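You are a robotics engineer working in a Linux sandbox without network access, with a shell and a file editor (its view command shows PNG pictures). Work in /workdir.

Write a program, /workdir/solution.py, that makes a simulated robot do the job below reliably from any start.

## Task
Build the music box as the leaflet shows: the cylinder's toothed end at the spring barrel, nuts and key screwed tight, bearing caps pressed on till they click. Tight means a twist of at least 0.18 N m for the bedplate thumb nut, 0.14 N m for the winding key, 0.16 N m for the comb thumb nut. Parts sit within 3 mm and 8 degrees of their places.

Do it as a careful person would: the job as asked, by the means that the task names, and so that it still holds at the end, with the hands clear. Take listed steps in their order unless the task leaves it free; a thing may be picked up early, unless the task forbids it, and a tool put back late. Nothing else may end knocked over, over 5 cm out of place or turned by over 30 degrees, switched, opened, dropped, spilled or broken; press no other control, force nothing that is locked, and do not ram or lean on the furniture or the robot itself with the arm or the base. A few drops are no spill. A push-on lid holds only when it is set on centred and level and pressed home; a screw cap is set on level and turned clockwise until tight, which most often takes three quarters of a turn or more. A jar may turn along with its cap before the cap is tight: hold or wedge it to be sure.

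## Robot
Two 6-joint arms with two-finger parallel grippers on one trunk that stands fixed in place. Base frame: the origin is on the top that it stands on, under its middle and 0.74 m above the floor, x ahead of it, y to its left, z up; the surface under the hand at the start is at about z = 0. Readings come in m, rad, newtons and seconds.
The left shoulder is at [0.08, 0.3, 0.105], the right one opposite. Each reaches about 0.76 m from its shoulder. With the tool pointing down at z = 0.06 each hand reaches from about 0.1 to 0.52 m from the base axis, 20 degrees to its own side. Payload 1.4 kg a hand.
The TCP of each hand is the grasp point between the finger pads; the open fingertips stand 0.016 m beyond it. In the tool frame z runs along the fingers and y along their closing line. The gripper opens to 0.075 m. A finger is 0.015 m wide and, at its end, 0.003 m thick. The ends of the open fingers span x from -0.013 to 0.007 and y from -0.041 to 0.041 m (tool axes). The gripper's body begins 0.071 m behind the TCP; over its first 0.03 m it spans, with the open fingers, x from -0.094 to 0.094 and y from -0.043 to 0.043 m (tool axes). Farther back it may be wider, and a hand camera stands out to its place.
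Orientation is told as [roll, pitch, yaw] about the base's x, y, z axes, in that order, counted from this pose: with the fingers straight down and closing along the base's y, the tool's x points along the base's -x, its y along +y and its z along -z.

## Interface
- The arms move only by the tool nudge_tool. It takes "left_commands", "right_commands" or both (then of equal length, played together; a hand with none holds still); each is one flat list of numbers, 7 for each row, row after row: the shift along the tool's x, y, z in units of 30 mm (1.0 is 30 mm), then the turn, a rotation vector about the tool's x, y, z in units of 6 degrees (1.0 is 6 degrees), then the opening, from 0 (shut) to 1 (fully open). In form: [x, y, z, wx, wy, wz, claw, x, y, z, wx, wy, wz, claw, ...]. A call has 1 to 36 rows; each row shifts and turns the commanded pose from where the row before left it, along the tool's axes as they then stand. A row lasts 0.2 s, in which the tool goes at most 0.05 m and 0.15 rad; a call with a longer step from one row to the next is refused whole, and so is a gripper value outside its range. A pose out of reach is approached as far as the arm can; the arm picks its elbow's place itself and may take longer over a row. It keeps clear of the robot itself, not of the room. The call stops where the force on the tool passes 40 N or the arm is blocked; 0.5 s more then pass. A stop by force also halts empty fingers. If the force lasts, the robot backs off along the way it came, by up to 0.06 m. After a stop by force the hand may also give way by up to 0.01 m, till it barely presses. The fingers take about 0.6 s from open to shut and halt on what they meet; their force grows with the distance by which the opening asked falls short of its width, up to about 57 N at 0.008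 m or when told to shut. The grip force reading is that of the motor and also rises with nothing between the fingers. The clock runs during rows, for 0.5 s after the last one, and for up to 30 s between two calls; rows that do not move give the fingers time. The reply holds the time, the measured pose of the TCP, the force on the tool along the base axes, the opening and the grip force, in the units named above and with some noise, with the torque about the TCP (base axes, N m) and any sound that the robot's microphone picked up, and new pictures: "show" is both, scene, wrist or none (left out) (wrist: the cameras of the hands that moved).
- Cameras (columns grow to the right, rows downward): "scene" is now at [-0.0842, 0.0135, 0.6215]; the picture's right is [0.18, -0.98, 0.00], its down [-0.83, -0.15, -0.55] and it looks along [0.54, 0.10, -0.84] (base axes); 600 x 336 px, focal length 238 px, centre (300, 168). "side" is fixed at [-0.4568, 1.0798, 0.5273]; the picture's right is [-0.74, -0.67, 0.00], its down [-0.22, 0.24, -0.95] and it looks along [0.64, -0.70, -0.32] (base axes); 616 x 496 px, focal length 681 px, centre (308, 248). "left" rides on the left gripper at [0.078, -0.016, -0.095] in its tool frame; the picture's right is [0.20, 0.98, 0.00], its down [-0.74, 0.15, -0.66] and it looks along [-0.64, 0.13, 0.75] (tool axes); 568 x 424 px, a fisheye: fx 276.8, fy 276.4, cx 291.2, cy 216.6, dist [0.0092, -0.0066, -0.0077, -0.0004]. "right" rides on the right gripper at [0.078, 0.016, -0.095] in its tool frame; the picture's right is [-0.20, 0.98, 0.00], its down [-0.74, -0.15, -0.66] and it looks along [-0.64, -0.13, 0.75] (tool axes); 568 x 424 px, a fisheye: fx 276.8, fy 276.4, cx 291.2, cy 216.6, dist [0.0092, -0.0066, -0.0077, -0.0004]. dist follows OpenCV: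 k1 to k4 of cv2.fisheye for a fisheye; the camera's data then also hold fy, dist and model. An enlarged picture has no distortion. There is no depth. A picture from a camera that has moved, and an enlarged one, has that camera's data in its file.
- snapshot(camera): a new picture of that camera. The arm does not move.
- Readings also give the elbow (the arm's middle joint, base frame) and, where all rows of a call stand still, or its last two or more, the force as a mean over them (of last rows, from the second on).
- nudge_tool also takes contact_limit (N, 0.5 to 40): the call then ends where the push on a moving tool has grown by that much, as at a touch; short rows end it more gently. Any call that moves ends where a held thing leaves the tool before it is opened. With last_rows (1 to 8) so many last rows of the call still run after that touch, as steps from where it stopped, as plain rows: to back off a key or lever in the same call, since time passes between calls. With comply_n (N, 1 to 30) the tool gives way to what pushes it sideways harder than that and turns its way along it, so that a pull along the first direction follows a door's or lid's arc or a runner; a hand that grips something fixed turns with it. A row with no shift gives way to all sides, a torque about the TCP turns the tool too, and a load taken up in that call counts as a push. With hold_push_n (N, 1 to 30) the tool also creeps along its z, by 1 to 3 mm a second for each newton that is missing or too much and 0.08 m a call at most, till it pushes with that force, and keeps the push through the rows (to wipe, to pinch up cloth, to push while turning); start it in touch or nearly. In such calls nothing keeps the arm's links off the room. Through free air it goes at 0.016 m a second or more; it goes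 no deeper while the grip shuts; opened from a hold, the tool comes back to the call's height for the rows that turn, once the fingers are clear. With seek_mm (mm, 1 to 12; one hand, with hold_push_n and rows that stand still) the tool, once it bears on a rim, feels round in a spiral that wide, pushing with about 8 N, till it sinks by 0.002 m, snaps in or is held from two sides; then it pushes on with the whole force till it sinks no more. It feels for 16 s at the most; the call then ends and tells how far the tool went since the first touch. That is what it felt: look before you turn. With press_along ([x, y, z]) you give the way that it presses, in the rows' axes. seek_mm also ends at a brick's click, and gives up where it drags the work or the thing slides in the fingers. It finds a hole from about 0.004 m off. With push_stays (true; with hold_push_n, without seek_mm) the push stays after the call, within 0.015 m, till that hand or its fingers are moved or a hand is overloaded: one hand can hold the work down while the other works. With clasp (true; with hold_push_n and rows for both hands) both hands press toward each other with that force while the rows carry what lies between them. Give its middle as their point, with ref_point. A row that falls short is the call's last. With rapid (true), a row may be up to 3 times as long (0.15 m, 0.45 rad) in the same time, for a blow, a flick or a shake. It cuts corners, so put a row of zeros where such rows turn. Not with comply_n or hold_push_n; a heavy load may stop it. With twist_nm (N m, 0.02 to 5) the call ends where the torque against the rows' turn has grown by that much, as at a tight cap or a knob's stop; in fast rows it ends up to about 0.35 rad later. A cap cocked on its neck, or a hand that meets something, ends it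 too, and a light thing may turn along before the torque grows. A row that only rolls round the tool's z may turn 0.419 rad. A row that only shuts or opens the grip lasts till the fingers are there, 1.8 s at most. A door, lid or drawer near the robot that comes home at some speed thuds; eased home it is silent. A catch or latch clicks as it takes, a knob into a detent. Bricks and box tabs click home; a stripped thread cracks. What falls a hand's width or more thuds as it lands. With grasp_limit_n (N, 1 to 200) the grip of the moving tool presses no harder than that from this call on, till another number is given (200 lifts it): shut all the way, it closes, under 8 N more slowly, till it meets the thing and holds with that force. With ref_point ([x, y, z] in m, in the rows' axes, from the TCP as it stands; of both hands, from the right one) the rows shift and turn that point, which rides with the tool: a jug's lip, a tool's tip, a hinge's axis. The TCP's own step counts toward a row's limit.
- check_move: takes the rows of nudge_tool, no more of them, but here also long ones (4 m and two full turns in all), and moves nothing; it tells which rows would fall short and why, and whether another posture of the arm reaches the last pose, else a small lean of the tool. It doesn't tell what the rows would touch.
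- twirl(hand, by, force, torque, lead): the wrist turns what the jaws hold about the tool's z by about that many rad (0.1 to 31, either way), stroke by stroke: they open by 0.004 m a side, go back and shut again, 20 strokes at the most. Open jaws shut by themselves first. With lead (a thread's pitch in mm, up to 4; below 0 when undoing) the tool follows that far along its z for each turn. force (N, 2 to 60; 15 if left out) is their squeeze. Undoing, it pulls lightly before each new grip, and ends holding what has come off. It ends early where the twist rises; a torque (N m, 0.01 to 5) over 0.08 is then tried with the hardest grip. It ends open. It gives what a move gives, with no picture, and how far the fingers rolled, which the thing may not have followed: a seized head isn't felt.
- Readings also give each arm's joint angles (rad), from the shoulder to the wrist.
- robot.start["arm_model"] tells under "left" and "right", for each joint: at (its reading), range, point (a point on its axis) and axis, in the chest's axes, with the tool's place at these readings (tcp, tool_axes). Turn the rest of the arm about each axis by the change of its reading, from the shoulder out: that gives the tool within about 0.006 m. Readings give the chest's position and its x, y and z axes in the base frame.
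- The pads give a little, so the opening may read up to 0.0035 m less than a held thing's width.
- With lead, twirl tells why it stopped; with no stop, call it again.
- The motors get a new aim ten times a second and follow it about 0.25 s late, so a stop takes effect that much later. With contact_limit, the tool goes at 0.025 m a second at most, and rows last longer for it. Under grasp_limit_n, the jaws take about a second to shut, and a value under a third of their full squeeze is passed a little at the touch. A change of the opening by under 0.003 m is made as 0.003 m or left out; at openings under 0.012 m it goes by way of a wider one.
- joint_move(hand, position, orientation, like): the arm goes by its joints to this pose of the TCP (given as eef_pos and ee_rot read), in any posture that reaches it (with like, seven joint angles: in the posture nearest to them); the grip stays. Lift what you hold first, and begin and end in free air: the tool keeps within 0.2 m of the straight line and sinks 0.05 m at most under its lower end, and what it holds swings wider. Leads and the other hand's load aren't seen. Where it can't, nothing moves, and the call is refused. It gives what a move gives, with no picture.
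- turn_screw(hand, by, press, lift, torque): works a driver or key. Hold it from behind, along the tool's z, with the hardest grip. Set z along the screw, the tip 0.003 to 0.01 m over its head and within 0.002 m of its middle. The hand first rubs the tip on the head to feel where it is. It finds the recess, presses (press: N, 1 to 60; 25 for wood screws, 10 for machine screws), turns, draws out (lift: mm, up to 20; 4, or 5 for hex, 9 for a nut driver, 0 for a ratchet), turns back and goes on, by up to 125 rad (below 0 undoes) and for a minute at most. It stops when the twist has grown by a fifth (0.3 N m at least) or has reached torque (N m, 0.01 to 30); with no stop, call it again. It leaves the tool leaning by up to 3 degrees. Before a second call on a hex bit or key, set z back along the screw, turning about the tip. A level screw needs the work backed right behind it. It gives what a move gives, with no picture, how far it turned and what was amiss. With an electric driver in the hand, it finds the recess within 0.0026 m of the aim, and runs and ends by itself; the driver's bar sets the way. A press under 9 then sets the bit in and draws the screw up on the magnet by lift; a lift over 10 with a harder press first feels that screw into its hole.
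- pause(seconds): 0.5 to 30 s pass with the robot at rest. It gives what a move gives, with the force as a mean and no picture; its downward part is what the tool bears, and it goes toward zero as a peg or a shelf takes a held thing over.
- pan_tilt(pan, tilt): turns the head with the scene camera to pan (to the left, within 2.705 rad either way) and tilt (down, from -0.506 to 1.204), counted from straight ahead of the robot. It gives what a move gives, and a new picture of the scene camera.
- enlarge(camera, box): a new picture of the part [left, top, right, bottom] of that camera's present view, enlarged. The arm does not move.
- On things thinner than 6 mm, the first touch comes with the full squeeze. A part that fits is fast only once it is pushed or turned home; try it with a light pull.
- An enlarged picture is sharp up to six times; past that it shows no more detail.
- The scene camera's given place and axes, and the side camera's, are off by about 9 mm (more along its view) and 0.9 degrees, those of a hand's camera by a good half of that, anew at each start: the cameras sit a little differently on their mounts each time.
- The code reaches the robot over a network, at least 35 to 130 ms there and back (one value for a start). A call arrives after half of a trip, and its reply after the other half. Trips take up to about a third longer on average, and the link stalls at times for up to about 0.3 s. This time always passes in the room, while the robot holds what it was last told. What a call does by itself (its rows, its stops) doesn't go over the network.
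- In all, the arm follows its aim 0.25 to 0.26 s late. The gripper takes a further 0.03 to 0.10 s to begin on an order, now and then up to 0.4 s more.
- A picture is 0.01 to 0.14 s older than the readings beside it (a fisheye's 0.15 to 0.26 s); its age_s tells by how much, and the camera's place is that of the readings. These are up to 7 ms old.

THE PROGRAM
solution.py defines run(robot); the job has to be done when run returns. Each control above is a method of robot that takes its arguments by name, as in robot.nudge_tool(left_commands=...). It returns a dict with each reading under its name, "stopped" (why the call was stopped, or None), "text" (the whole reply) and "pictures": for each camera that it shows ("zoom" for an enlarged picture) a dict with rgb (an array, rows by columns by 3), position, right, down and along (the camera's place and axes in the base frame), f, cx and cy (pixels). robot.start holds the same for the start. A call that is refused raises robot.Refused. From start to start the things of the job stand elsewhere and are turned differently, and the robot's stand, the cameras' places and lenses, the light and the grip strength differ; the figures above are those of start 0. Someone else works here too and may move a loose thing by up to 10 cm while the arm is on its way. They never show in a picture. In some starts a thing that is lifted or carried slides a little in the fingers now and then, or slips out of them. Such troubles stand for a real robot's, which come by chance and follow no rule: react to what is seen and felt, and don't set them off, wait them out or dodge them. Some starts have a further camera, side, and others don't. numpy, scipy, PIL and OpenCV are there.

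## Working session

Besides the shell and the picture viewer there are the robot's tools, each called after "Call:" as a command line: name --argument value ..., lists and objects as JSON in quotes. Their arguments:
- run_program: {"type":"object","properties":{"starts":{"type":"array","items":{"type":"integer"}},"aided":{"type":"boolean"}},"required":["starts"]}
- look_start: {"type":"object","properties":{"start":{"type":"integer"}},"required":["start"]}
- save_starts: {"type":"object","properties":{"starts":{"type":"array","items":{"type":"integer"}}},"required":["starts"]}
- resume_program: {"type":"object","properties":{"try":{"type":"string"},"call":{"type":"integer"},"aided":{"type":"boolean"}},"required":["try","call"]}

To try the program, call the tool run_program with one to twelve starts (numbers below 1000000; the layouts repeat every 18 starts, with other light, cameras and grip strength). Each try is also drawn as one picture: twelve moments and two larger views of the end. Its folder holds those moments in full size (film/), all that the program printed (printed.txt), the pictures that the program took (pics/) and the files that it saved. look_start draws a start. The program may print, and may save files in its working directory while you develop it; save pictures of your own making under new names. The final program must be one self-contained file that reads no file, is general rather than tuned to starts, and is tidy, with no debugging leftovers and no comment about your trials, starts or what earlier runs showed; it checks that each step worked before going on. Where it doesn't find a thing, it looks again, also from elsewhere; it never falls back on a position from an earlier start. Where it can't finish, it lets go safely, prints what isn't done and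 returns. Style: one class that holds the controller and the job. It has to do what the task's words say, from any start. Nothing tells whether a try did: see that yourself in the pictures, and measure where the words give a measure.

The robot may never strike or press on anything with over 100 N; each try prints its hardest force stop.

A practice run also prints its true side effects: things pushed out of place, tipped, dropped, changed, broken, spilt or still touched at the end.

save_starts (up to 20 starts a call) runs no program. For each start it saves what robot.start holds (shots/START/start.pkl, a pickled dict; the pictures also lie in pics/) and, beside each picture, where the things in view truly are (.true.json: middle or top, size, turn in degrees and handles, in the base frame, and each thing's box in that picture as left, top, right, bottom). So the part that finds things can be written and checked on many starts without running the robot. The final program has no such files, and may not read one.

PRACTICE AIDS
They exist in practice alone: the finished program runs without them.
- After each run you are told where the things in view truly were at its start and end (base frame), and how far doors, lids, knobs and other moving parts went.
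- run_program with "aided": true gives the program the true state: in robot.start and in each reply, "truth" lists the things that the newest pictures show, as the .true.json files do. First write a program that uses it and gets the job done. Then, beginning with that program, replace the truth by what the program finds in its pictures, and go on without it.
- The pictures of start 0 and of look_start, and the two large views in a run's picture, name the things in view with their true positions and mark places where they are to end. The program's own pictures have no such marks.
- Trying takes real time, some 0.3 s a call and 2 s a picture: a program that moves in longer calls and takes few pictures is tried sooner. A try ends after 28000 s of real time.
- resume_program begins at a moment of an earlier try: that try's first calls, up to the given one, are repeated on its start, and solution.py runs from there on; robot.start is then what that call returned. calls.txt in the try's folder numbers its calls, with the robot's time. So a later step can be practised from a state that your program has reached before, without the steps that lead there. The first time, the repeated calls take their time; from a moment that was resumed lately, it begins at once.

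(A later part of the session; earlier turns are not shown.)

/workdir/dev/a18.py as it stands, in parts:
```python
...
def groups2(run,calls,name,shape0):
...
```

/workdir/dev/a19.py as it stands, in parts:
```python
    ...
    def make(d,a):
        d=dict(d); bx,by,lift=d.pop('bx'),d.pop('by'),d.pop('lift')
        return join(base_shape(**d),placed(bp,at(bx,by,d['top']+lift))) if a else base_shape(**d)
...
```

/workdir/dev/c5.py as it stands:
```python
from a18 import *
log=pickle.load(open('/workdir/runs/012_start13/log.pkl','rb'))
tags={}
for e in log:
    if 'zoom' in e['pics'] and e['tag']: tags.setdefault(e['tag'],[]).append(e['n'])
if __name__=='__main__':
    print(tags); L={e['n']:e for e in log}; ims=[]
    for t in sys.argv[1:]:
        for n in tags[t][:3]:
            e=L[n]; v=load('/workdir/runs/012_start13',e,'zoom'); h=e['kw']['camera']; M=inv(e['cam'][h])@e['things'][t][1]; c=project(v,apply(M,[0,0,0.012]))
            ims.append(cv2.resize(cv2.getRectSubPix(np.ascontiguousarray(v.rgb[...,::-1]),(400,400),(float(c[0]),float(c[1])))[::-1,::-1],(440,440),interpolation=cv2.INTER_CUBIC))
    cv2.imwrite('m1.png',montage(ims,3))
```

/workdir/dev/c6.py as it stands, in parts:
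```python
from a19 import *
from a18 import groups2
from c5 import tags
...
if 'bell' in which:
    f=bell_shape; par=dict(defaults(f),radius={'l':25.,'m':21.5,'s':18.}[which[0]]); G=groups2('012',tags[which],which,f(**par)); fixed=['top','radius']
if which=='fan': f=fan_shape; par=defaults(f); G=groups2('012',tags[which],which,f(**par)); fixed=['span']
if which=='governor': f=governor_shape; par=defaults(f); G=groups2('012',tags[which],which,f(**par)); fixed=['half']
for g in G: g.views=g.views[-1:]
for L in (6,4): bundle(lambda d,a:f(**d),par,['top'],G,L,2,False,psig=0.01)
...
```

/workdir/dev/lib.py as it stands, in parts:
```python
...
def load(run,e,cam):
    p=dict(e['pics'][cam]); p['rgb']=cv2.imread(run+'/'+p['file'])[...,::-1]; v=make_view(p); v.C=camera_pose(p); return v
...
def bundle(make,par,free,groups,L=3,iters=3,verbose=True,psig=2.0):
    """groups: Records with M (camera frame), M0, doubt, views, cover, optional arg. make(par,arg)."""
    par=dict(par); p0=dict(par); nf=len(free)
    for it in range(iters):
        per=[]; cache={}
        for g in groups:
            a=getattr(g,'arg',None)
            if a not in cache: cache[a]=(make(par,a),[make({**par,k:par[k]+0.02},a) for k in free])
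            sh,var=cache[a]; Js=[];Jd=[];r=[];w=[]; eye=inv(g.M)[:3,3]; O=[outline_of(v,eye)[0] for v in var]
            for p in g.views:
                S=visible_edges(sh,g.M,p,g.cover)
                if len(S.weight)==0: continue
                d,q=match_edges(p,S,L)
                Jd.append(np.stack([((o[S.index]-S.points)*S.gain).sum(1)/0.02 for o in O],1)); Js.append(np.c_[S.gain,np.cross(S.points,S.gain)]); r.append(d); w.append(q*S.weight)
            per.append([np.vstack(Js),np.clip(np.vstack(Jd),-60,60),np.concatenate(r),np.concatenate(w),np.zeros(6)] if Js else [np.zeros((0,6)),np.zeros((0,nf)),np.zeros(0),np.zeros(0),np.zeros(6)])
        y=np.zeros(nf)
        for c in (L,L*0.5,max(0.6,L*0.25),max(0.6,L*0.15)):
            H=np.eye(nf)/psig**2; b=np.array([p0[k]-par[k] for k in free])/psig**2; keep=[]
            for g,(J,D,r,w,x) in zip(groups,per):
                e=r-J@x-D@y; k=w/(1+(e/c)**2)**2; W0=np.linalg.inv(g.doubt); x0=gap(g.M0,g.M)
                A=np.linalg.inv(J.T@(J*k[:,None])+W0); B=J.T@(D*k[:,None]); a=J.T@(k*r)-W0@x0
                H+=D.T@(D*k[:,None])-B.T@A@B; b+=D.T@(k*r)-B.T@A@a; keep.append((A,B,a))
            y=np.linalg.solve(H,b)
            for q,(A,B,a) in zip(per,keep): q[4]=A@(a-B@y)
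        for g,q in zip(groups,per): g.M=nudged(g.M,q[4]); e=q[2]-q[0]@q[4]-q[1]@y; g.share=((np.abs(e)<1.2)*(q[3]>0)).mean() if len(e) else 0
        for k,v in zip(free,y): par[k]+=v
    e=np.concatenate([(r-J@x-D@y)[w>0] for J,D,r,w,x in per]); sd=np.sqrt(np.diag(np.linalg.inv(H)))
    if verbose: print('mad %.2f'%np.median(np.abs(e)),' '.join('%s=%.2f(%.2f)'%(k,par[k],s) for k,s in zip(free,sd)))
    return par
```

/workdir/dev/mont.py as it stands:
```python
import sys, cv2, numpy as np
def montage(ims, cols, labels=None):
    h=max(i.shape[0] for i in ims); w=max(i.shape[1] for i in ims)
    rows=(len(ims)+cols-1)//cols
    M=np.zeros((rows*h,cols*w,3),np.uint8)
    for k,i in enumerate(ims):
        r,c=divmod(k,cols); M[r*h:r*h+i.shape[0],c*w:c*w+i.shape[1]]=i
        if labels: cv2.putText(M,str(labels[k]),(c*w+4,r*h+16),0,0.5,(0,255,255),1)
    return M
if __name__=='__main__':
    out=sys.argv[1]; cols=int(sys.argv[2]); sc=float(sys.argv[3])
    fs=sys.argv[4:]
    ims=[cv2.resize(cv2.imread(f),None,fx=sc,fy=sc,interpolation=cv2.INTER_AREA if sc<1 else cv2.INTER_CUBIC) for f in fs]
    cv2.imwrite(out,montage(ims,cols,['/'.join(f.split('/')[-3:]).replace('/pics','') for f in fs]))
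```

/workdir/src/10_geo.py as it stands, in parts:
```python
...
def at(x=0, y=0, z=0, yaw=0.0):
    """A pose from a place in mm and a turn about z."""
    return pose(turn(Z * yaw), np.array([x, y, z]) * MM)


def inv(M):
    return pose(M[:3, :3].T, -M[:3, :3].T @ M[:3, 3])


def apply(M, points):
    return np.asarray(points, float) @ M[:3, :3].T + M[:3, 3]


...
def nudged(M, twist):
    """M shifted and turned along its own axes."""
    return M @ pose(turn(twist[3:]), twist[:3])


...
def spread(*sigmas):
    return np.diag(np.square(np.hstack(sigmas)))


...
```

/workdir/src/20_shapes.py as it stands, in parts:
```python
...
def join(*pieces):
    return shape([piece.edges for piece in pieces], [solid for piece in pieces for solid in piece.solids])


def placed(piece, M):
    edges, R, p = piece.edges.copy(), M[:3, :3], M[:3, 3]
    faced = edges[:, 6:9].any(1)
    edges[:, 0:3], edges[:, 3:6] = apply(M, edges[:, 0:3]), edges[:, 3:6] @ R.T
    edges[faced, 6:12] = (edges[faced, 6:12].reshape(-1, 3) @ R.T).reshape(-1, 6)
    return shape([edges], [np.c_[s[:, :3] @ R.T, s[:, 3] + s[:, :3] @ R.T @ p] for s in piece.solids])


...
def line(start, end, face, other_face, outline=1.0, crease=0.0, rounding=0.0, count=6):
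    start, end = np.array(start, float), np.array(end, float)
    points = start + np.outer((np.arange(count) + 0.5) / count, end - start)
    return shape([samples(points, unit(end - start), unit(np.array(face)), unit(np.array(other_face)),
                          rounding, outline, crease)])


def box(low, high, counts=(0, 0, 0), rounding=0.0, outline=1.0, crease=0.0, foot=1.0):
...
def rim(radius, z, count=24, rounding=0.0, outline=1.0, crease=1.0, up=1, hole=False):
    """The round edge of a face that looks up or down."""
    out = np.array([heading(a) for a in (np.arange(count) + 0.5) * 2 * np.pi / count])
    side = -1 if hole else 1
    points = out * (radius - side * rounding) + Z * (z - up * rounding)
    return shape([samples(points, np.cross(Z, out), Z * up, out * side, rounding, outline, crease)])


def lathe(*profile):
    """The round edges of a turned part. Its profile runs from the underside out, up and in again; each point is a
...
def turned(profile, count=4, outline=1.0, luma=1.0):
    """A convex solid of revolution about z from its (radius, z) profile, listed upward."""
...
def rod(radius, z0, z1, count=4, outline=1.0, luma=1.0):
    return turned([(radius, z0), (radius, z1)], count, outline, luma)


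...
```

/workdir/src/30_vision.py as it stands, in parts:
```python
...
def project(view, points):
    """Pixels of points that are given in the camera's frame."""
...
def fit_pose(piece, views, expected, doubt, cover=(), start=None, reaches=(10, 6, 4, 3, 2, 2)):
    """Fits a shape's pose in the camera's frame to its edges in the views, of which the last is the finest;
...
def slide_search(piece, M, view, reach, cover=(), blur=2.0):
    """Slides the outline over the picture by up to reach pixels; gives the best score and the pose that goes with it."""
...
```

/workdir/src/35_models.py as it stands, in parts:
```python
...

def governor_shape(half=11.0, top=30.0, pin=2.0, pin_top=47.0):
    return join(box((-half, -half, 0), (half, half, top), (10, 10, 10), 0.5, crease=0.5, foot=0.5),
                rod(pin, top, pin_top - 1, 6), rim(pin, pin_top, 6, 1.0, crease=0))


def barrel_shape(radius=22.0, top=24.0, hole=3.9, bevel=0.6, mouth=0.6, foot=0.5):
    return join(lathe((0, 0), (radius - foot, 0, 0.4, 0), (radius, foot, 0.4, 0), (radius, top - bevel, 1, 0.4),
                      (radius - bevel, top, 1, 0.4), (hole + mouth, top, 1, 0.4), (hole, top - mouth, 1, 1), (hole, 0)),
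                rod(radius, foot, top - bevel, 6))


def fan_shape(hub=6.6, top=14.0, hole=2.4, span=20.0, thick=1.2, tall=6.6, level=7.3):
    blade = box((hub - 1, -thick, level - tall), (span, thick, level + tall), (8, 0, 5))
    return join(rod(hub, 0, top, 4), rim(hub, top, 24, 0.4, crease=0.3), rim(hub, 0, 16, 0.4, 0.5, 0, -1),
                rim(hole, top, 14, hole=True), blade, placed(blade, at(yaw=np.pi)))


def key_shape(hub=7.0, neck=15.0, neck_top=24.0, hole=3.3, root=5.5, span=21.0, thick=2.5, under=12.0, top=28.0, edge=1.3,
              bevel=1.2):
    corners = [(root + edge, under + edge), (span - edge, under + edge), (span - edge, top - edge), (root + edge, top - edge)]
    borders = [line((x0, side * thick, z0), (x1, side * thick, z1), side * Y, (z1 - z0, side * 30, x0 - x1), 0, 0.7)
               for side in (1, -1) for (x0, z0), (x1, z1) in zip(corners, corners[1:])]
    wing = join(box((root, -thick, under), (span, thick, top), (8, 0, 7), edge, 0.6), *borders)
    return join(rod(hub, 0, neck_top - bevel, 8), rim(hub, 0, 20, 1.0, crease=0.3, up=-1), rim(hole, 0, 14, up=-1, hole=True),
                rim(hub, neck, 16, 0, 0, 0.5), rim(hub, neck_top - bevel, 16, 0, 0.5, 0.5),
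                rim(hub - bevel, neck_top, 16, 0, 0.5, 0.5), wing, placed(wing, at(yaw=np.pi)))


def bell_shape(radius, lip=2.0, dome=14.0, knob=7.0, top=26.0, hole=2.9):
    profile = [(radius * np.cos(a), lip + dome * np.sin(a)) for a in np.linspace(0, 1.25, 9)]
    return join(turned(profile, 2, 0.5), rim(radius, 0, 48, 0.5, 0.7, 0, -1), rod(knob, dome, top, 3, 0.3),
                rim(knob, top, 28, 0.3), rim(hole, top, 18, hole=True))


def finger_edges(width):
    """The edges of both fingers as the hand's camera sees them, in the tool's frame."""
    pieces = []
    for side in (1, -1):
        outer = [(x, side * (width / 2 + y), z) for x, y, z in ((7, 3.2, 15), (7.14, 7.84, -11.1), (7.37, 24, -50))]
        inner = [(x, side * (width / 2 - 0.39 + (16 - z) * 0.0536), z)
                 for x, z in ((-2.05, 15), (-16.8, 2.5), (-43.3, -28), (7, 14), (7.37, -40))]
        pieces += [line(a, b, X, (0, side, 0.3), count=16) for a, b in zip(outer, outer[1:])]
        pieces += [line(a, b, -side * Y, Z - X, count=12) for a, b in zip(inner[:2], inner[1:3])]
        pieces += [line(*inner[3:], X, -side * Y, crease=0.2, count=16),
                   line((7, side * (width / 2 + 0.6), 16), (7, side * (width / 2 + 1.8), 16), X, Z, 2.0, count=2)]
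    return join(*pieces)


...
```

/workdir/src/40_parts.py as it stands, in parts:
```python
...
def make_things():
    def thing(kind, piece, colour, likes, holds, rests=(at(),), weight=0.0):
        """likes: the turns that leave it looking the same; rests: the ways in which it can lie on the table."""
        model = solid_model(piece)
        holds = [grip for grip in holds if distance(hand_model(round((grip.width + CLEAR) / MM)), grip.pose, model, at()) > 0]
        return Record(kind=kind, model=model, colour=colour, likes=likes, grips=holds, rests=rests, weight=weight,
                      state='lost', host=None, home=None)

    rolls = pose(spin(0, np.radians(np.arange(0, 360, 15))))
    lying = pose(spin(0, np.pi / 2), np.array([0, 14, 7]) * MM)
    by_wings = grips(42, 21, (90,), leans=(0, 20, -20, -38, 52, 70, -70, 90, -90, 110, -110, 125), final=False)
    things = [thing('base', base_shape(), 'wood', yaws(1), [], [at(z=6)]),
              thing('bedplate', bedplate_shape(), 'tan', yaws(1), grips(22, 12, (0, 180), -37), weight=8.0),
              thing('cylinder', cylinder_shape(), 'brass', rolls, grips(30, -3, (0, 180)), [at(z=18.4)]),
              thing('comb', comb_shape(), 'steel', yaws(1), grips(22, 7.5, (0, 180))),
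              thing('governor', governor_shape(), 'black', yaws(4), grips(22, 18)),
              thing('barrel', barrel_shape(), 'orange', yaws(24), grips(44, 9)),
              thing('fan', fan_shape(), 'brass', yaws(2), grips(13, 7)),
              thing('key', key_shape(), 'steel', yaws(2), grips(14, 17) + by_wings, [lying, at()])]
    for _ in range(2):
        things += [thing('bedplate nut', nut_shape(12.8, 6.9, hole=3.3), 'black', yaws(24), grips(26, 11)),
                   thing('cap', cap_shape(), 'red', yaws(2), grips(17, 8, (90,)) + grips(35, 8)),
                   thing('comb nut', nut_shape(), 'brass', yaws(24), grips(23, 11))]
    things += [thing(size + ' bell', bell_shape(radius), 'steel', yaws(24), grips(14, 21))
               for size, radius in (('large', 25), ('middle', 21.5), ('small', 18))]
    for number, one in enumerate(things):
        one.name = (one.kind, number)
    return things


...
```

View /workdir/dev/m1.png

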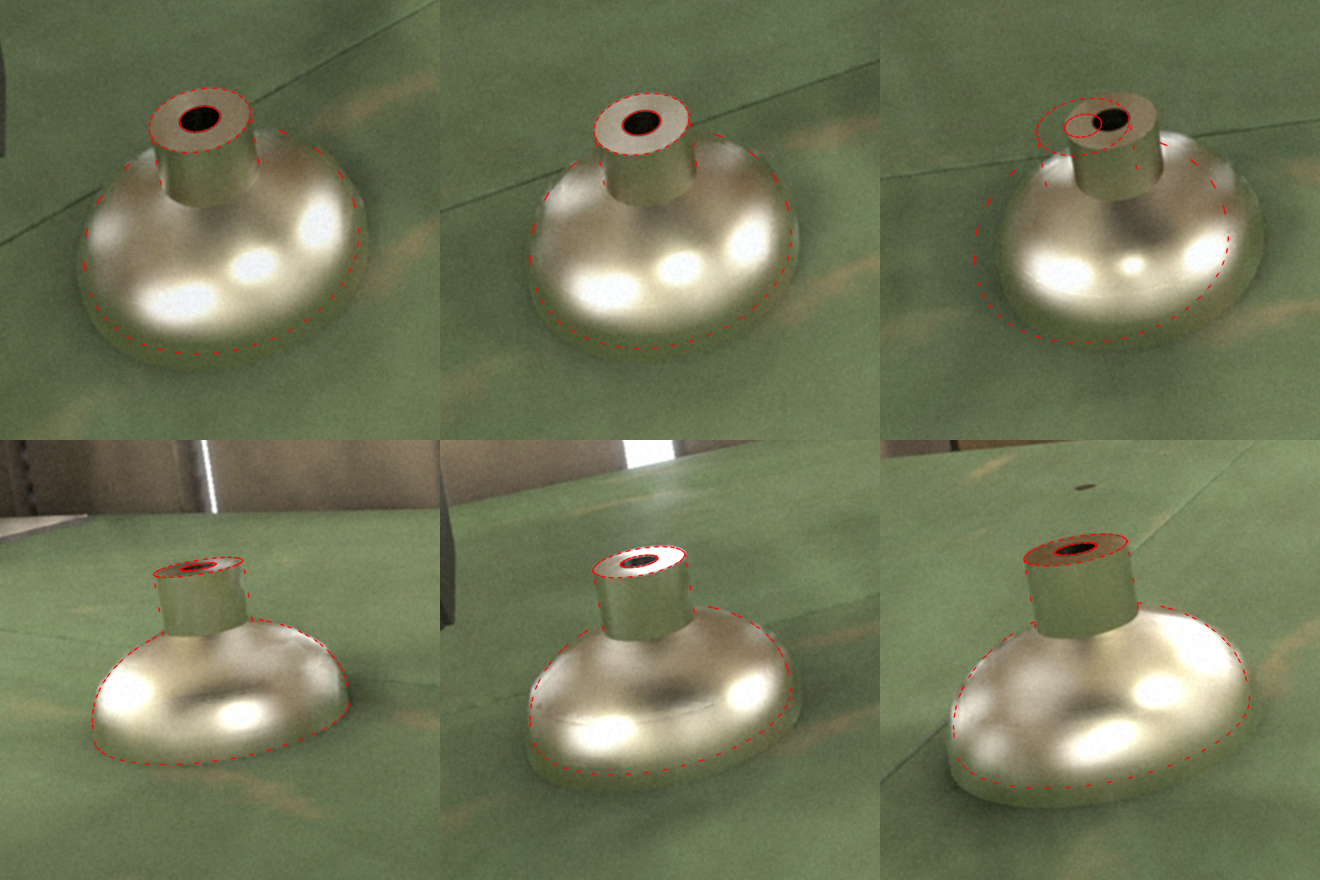

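```bash
cd /workdir && python3 - <<'E'
p='src/35_models.py'; s=open(p).read()
old=s[s.index("def bell_shape("):s.index("def finger_edges(")]
s=s.replace(old,'''def bell_shape(radius, lip=2.2, dome=14.0, knob=7.0, top=26.0, hole=2.8, root=15.3):
    profile = [(radius * np.cos(a), lip + dome * np.sin(a)) for a in np.linspace(0, np.arccos(knob / radius), 7)]
    return join(turned(profile, 2, 0.4), rim(radius, 0, 40, 0.5, 0.4, 0, -1), rod(knob, root, top, 4, 0.6),
                lathe((radius, root), (knob, root, 0, 1.5), (knob, top, 2, 2), (hole, top, 1, 1), (hole, 0)))


''')
s=s.replace("hole=3.9, bevel=0.6, mouth=0.6, foot=0.5","hole=4.03, bevel=0.6, mouth=0.6, foot=0.4").replace("def barrel_shape(radius=22.0,","def barrel_shape(radius=22.03,")
open(p,'w').write(s)
E
sed -i 's/nut_shape(12.8, 6.9, hole=3.3)/nut_shape(13.0, 7.3, 3.33)/' src/40_parts.py
cd dev && sed -i "s/fixed=\['top','radius'\]/fixed=['top','knob']/" c6.py && for w in 'small bell' 'large bell' 'middle bell'; do echo $w; python3 c6.py "$w"; done
```

```text
small bell
mad 0.12 lip=2.15(0.39) dome=14.11(0.53) hole=2.77(0.04) root=16.07(0.07) radius=18.10(0.13)
mad 0.12 lip=2.13(0.39) dome=14.14(0.53) hole=2.77(0.04) root=16.07(0.07) radius=18.09(0.13)
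[0.94 0.96 0.89 0.83 0.83 0.84] z [-4.05 -4.53 -5.1  -6.07 -4.74 -4.  ]
large bell
mad 0.15 lip=2.11(0.38) dome=13.94(0.55) hole=2.79(0.04) root=15.98(0.08) radius=25.23(0.16)
mad 0.15 lip=2.10(0.38) dome=13.95(0.55) hole=2.79(0.04) root=15.98(0.08) radius=25.22(0.16)
[1.   0.86 0.96 0.51 0.92 0.92] z [-7.1  -6.96 -6.64 17.47 -5.48 -6.42]
middle bell
mad 0.14 lip=1.97(0.39) dome=14.29(0.51) hole=2.78(0.04) root=16.00(0.07) radius=21.68(0.16)
mad 0.13 lip=1.93(0.39) dome=14.36(0.51) hole=2.78(0.04) root=16.00(0.07) radius=21.68(0.16)
[0.86 0.88 0.91 0.79 0.87 0.88] z [-6.31 -8.14 -7.29 -7.38 -9.31 -7.68]
```

```bash
cd /workdir && python3 - <<'E'
p='src/35_models.py'; s=open(p).read()
old=s[s.index("def bell_shape("):s.index("def finger_edges(")]
s=s.replace(old,'''def bell_shape(radius, lip=2.0, knob=7.0, top=26.0, hole=2.78, root=16.0):
    angles = np.linspace(0, np.arccos(knob / radius), 7)
    dome = list(zip(radius * np.cos(angles), lip + (root - lip) * np.sin(angles) / np.sin(angles[-1])))
    return join(turned(dome, 2, 0.4), rim(radius, 0, 40, 0.5, 0.4, 0, -1), rod(knob, root, top, 4, 0.6),
                lathe((radius, root), (knob, root, 0, 1.5), (knob, top, 2, 2), (hole, top, 1, 1), (hole, 0)))


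''')
open(p,'w').write(s)
E
cd dev && Z=1.8 python3 c6.py fan && cp m1.png m2.png && Z=1.3 python3 c6.py governor && python3 -c "
import cv2,numpy as np
a,b=cv2.imread('m2.png'),cv2.imread('m1.png'); cv2.imwrite('m1.png',np.vstack([a,b[:440]]))"
```

```text
mad 0.18 hub=6.57(0.06) top=13.35(0.17) hole=2.34(0.06) thick=0.95(0.09) tall=6.97(0.09) level=6.83(0.15)
mad 0.17 hub=6.57(0.06) top=13.34(0.17) hole=2.35(0.05) thick=0.95(0.09) tall=6.97(0.09) level=6.82(0.15)
[0.96 0.85 0.96 0.81 0.74 0.72] z [-5.46 -5.87 -4.63 -5.05 -4.51 -3.68]
mad 0.25 top=29.74(0.23) pin=2.04(0.05) pin_top=47.36(0.36)
mad 0.25 top=29.76(0.23) pin=2.04(0.05) pin_top=47.40(0.35)
[0.82 0.88 0.92 0.9 ] z [-6.96 -6.82 -6.87 -7.06]
```

View /workdir/dev/m1.png

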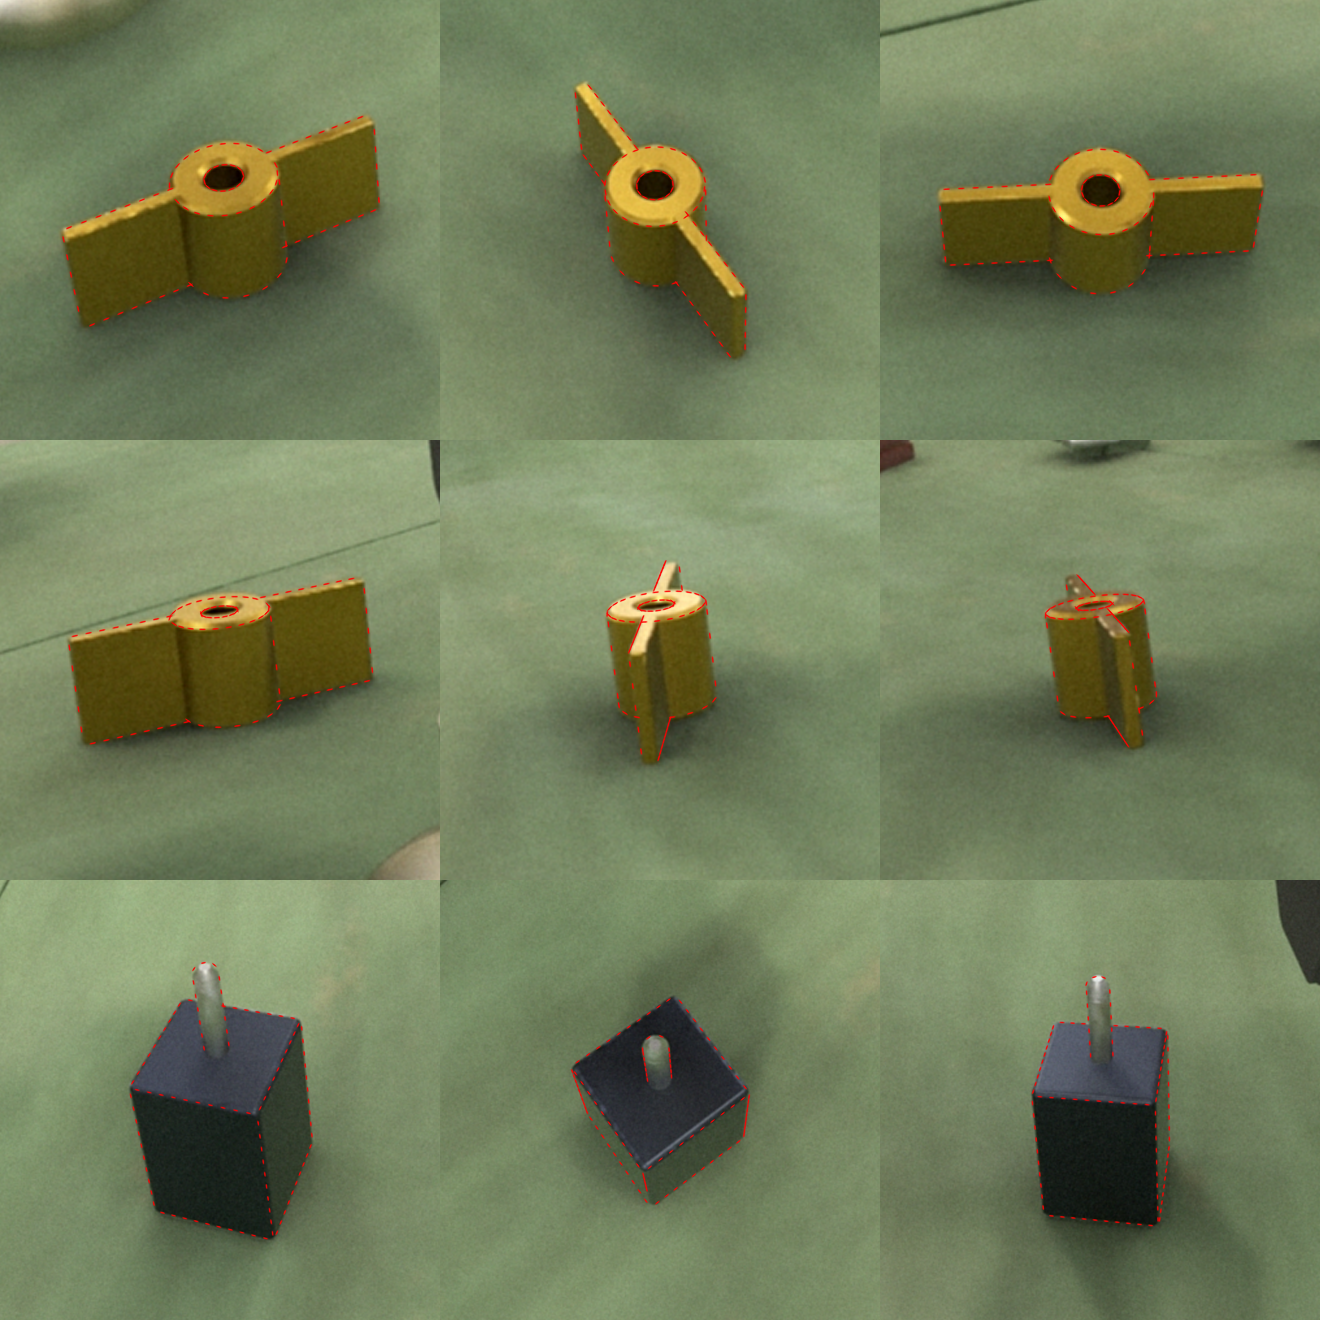

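```bash
cd /workdir && python3 - <<'E'
p='src/35_models.py'; s=open(p).read()
old=s[s.index("def fan_shape("):s.index("def key_shape(")]
s=s.replace(old,'''def fan_shape(hub=6.53, top=14.0, hole=2.35, span=20.0, thick=1.1, tall=7.0, level=7.0, bevel=0.6, mouth=0.6, edge=0.5):
    blade = box((hub - 1, -thick, level - tall), (span, thick, level + tall), (10, 0, 8), edge)
    return join(lathe((0, 0), (hub - 0.4, 0, 0.5, 0), (hub, 0.4, 0.5, 0), (hub, top - bevel, 1, 0.7), (hub - bevel, top, 1, 0.3),
                      (hole + mouth, top, 1, 0.3), (hole, top - mouth, 1, 1), (hole, 0)),
                rod(hub, 0.4, top - bevel, 5), blade, placed(blade, at(yaw=np.pi)))


''')
old=s[s.index("def governor_shape("):s.index("def barrel_shape(")]
s=s.replace(old,'''def governor_shape(half=11.0, top=30.0, pin=2.0, pin_top=47.0, edge=1.0):
    return join(box((-half, -half, 0), (half, half, top), (12, 12, 12), edge, crease=0.3, foot=0.5),
                rod(pin, top, pin_top - pin, 8), rim(pin, pin_top, 10, 0.9 * pin, crease=0))


''')
open(p,'w').write(s)
E
cd dev && python3 c6.py fan && python3 c6.py governor && python3 c5.py key >/dev/null && python3 - <<'E'
import sys; sys.argv=['x']
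from c5 import *
L={e['n']:e for e in log}; ims=[]
for n in tags['key']:
    e=L[n]; v=load('/workdir/runs/012_start13',e,'zoom'); h=e['kw']['camera']; M=inv(e['cam'][h])@e['things']['key'][1]; c=project(v,apply(M,[0,0,0.014]))
    ims.append(cv2.resize(cv2.getRectSubPix(np.ascontiguousarray(v.rgb[...,::-1]),(280,280),(float(c[0]),float(c[1])))[::-1,::-1],(440,440),interpolation=cv2.INTER_CUBIC))
cv2.imwrite('m1.png',montage(ims,3))
E
```

```text
mad 0.14 hub=6.52(0.05) top=13.98(0.14) hole=2.37(0.05) thick=0.95(0.13) tall=7.01(0.11) level=6.91(0.12) bevel=0.64(0.07) mouth=0.63(0.07) edge=0.16(0.42)
mad 0.15 hub=6.52(0.05) top=13.98(0.14) hole=2.37(0.05) thick=0.94(0.13) tall=7.01(0.11) level=6.91(0.12) bevel=0.64(0.07) mouth=0.63(0.08) edge=0.13(0.42)
[0.88 0.82 0.85 0.84 0.85 0.77] z [-5.27 -5.19 -4.49 -4.97 -4.7  -3.56]
mad 0.24 top=29.96(0.24) pin=2.02(0.04) pin_top=47.56(0.36) edge=1.12(0.36)
mad 0.23 top=29.99(0.24) pin=2.02(0.04) pin_top=47.52(0.36) edge=1.19(0.35)
[0.75 0.8  0.9  0.89] z [-5.38 -5.58 -5.83 -5.38]
```

View /workdir/dev/m1.png

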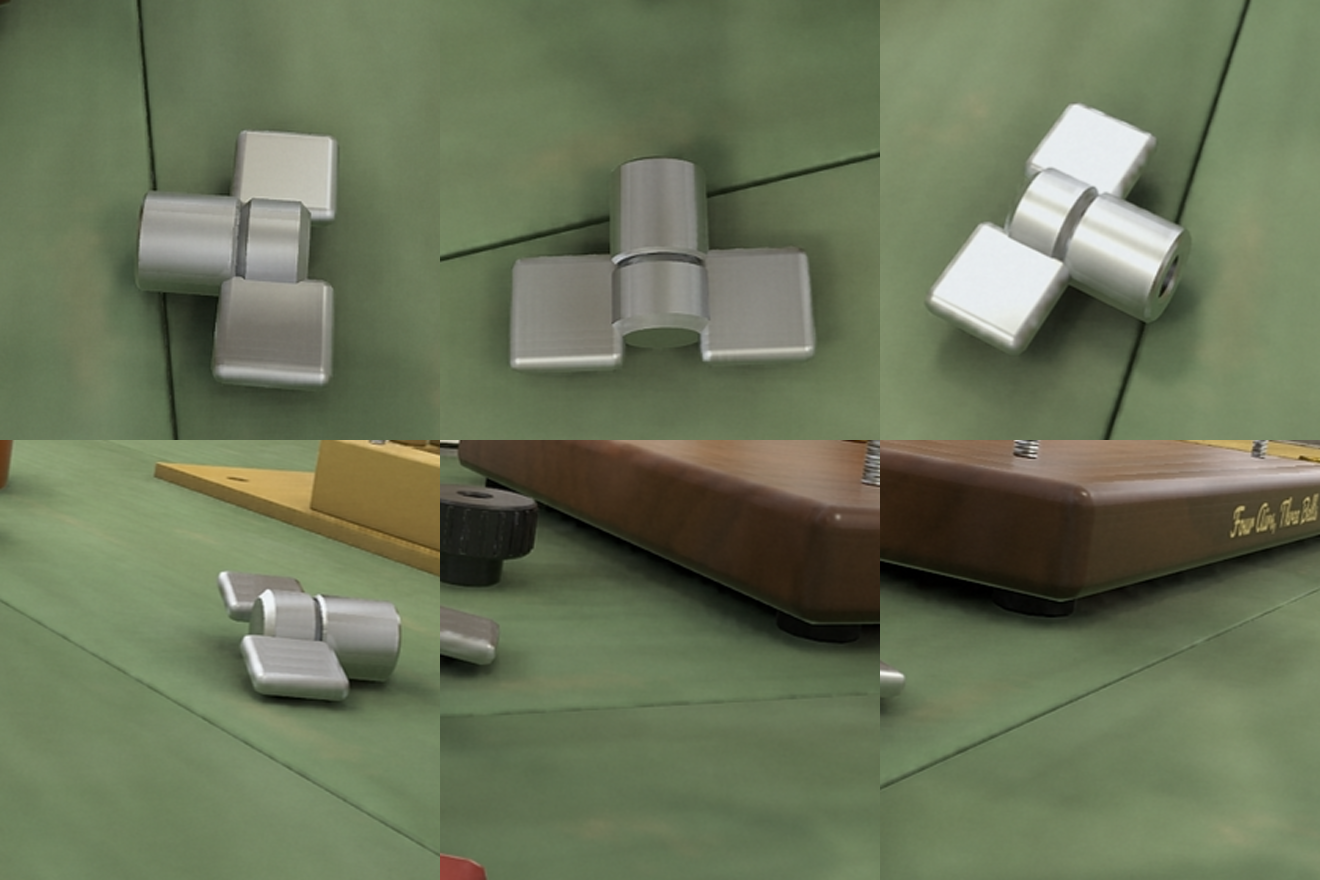

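```bash
cd /workdir && python3 - <<'E'
p='src/35_models.py'; s=open(p).read()
s=s.replace("hub=6.53, top=14.0, hole=2.35, span=20.0, thick=1.1, tall=7.0, level=7.0, bevel=0.6, mouth=0.6, edge=0.5","hub=6.5, top=14.0, hole=2.35, span=20.0, thick=1.0, tall=7.0, level=7.0, bevel=0.6, mouth=0.6, edge=0.3")
s=s.replace("pin_top=47.0, edge=1.0","pin_top=47.3, edge=1.2")
old=s[s.index("def key_shape("):s.index("def bell_shape(")]
s=s.replace(old,'''def key_shape(hub=7.0, neck=14.0, crown=24.0, hole=3.3, root=5.5, span=21.0, thick=2.5, under=12.0, top=28.0, edge=1.3,
              bevel=0.6, cone=1.0):
    corners = [(root + edge, under + edge), (span - edge, under + edge), (span - edge, top - edge), (root + edge, top - edge)]
    borders = [line((x0, side * thick, z0), (x1, side * thick, z1), side * Y, (z1 - z0, side * 30, x0 - x1), 0, 0.4)
               for side in (1, -1) for (x0, z0), (x1, z1) in zip(corners, corners[1:])]
    wing = join(box((root, -thick, under), (span, thick, top), (10, 0, 10), edge), *borders)
    edges = lathe((hole, neck), (hole, bevel, 1, 1), (hole + bevel, 0, 1, 0.3), (hub - bevel, 0, 1, 0.5), (hub, bevel, 1, 0.5),
                  (hub, neck - bevel, 0.5, 0.5), (hub - cone, neck, 0, 0), (hub, neck + cone, 0.5, 0.5),
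                  (hub, crown - cone, 1, 0.7), (hub - cone, crown, 1, 0.7), (0, crown))
    return join(edges, rod(hub, bevel, crown - cone, 10), wing, placed(wing, at(yaw=np.pi)))


''')
open(p,'w').write(s)
E
cd dev && sed -i "s/^for g in G: g.views=g.views\[-1:\]/if which=='key': f=key_shape; par=defaults(f); G=groups2('012',tags[which][:4],which,f(**par)); fixed=['span']\nfor g in G: g.views=g.views[-1:]/" c6.py && Z=1.8 python3 c6.py key
```

```text
mad 0.41 hub=7.12(0.08) neck=13.87(0.21) crown=23.77(0.15) hole=3.67(0.40) root=5.58(0.15) thick=2.45(0.12) under=11.99(0.13) top=28.31(0.16) edge=1.08(0.14) bevel=0.06(0.14) cone=1.57(0.11)
mad 0.38 hub=7.12(0.08) neck=13.89(0.21) crown=23.78(0.15) hole=3.77(0.39) root=5.58(0.15) thick=2.49(0.11) under=12.00(0.13) top=28.32(0.16) edge=1.11(0.14) bevel=0.06(0.14) cone=1.57(0.11)
[0.57 0.8  0.51 0.39] z [-5.31  1.98 -8.83  9.05]
```

View /workdir/dev/m1.png

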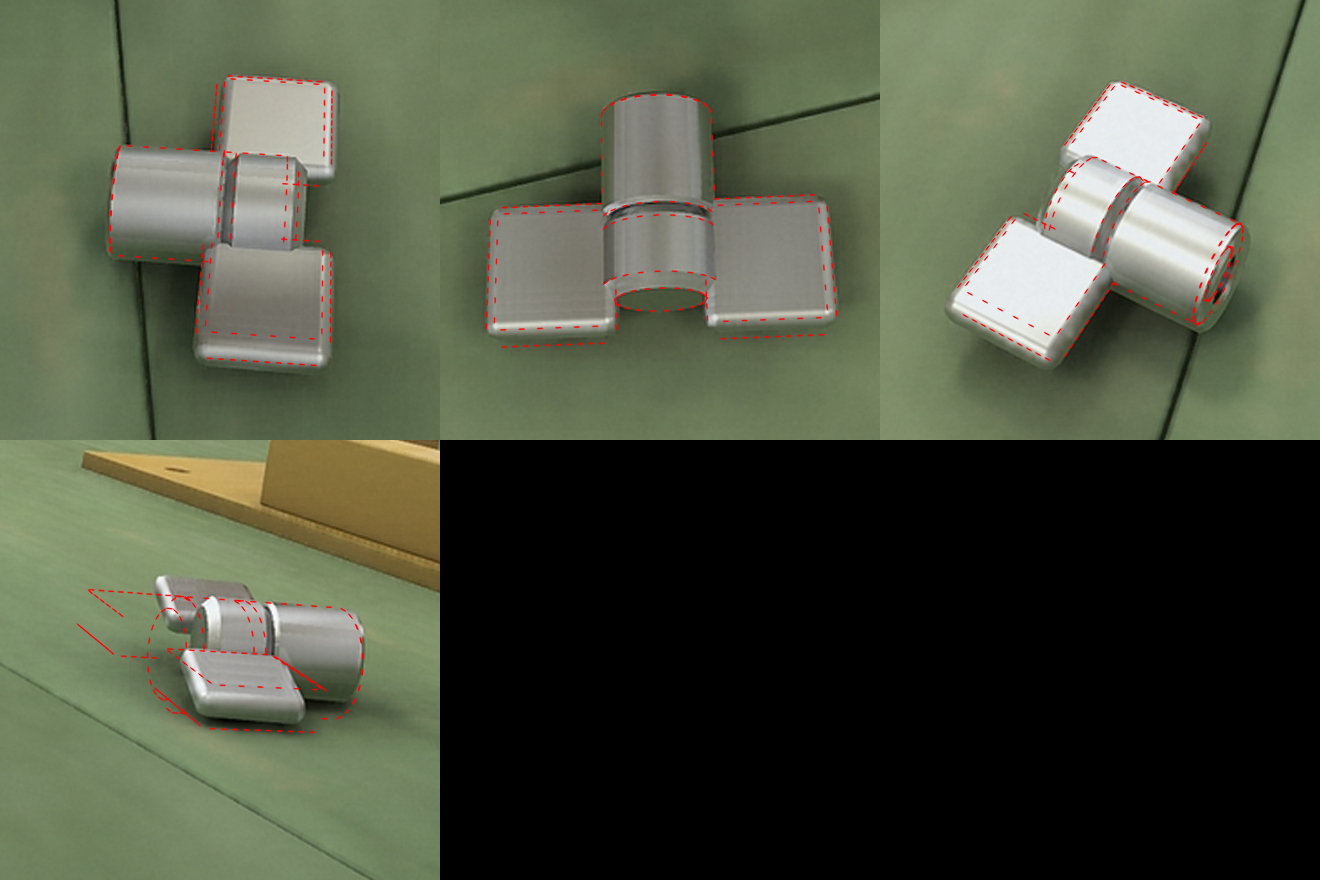

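```bash
cd /workdir/dev && cat >> a18.py <<'E'
def refit(g,sh,doubt,n=150,M0=None):
    M0=g.M0 if M0 is None else M0; v=g.views[-1]
    tw=np.random.default_rng(1).multivariate_normal(np.zeros(6),doubt,n)
    slid=sorted([slide_search(sh,nudged(M0,t),v,60,g.cover,2.0) for t in tw],key=lambda s:-s[0])[:10]
    f=max([fit_pose(sh,[v],M,doubt,g.cover,reaches=(8,6,4,3,2)) for _,M in slid],key=lambda f:f.share); g.M=g.M0=f.pose; g.doubt=doubt; return f.share
E
python3 - <<'E'
s=open('c6.py').read()
s=s.replace("G=groups2('012',tags[which][:4],which,f(**par)); fixed=['span']","G=groups2('012',tags[which][:4],which,f(**par)); fixed=['span']; print([refit(g,f(),spread([.006]*3,0.06,0.06,0.12),300) for g in G])")
open('c6.py','w').write(s)
E
Z=1.8 python3 c6.py key
```

```text
Traceback (most recent call last):
  File "/workdir/dev/c6.py", line 12, in <module>
    if which=='key': f=key_shape; par=defaults(f); G=groups2('012',tags[which][:4],which,f(**par)); fixed=['span']; print([refit(g,f(),spread([.006]*3,0.06,0.06,0.12),300) for g in G])
                                                                                                                           ^^^^^
NameError: name 'refit' is not defined. Did you mean: 'exit'?
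```

```bash
cd /workdir/dev && sed -i 's/from a18 import groups2/from a18 import groups2, refit/' c6.py && Z=1.8 python3 c6.py key
```

```text
[np.float64(0.6615969581749049), np.float64(0.6617647058823529), np.float64(0.6052459016393442), np.float64(0.5387045813586097)]Traceback (most recent call last):
  File "/workdir/dev/c6.py", line 15, in <module>
    for L in (4,3,2,2): par=bundle(lambda d,a:f(**d),par,[k for k in par if k not in fixed],G,L,2,L<3,psig=0.7)
                            ~~~~~~^^^^^^^^^^^^^^^^^^^^^^^^^^^^^^^^^^^^^^^^^^^^^^^^^^^^^^^^^^^^^^^^^^^^^^^^^^^^^
  File "/workdir/dev/lib.py", line 29, in bundle
    Jd.append(np.stack([((o[S.index]-S.points)*S.gain).sum(1)/0.02 for o in O],1)); Js.append(np.c_[S.gain,np.cross(S.points,S.gain)]); r.append(d); w.append(q*S.weight)
                          ~^^^^^^^^^
IndexError: index 412 is out of bounds for axis 0 with size 412
```

```bash
cd /workdir/dev && python3 - <<'E'
s=open('lib.py').read()
s=s.replace("            if a not in cache: cache[a]=(make(par,a),[make({**par,k:par[k]+0.02},a) for k in free])","""            if a not in cache:
                sh0=make(par,a); vs=[make({**par,k:par[k]+0.02},a) for k in free]
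                cache[a]=(sh0,[v if len(v.edges)==len(sh0.edges) else sh0 for v in vs])""")
open('lib.py','w').write(s)
E
Z=1.8 python3 c6.py key
```

```text
[np.float64(0.6615969581749049), np.float64(0.6617647058823529), np.float64(0.6052459016393442), np.float64(0.5387045813586097)]
mad 0.43 hub=7.10(0.08) neck=14.21(0.23) crown=23.77(0.17) hole=4.58(0.30) root=5.62(0.14) thick=2.37(0.11) under=12.08(0.13) top=28.12(0.20) edge=1.07(0.13) bevel=0.58(0.16) cone=0.68(0.15)
mad 0.38 hub=7.09(0.08) neck=14.44(0.21) crown=23.80(0.17) hole=4.89(0.39) root=5.61(0.14) thick=2.40(0.11) under=12.14(0.12) top=28.27(0.19) edge=1.18(0.11) bevel=0.75(0.14) cone=0.53(0.14)
[0.58 0.72 0.61 0.55] z [-4.18  3.53 -8.24  4.15]
```

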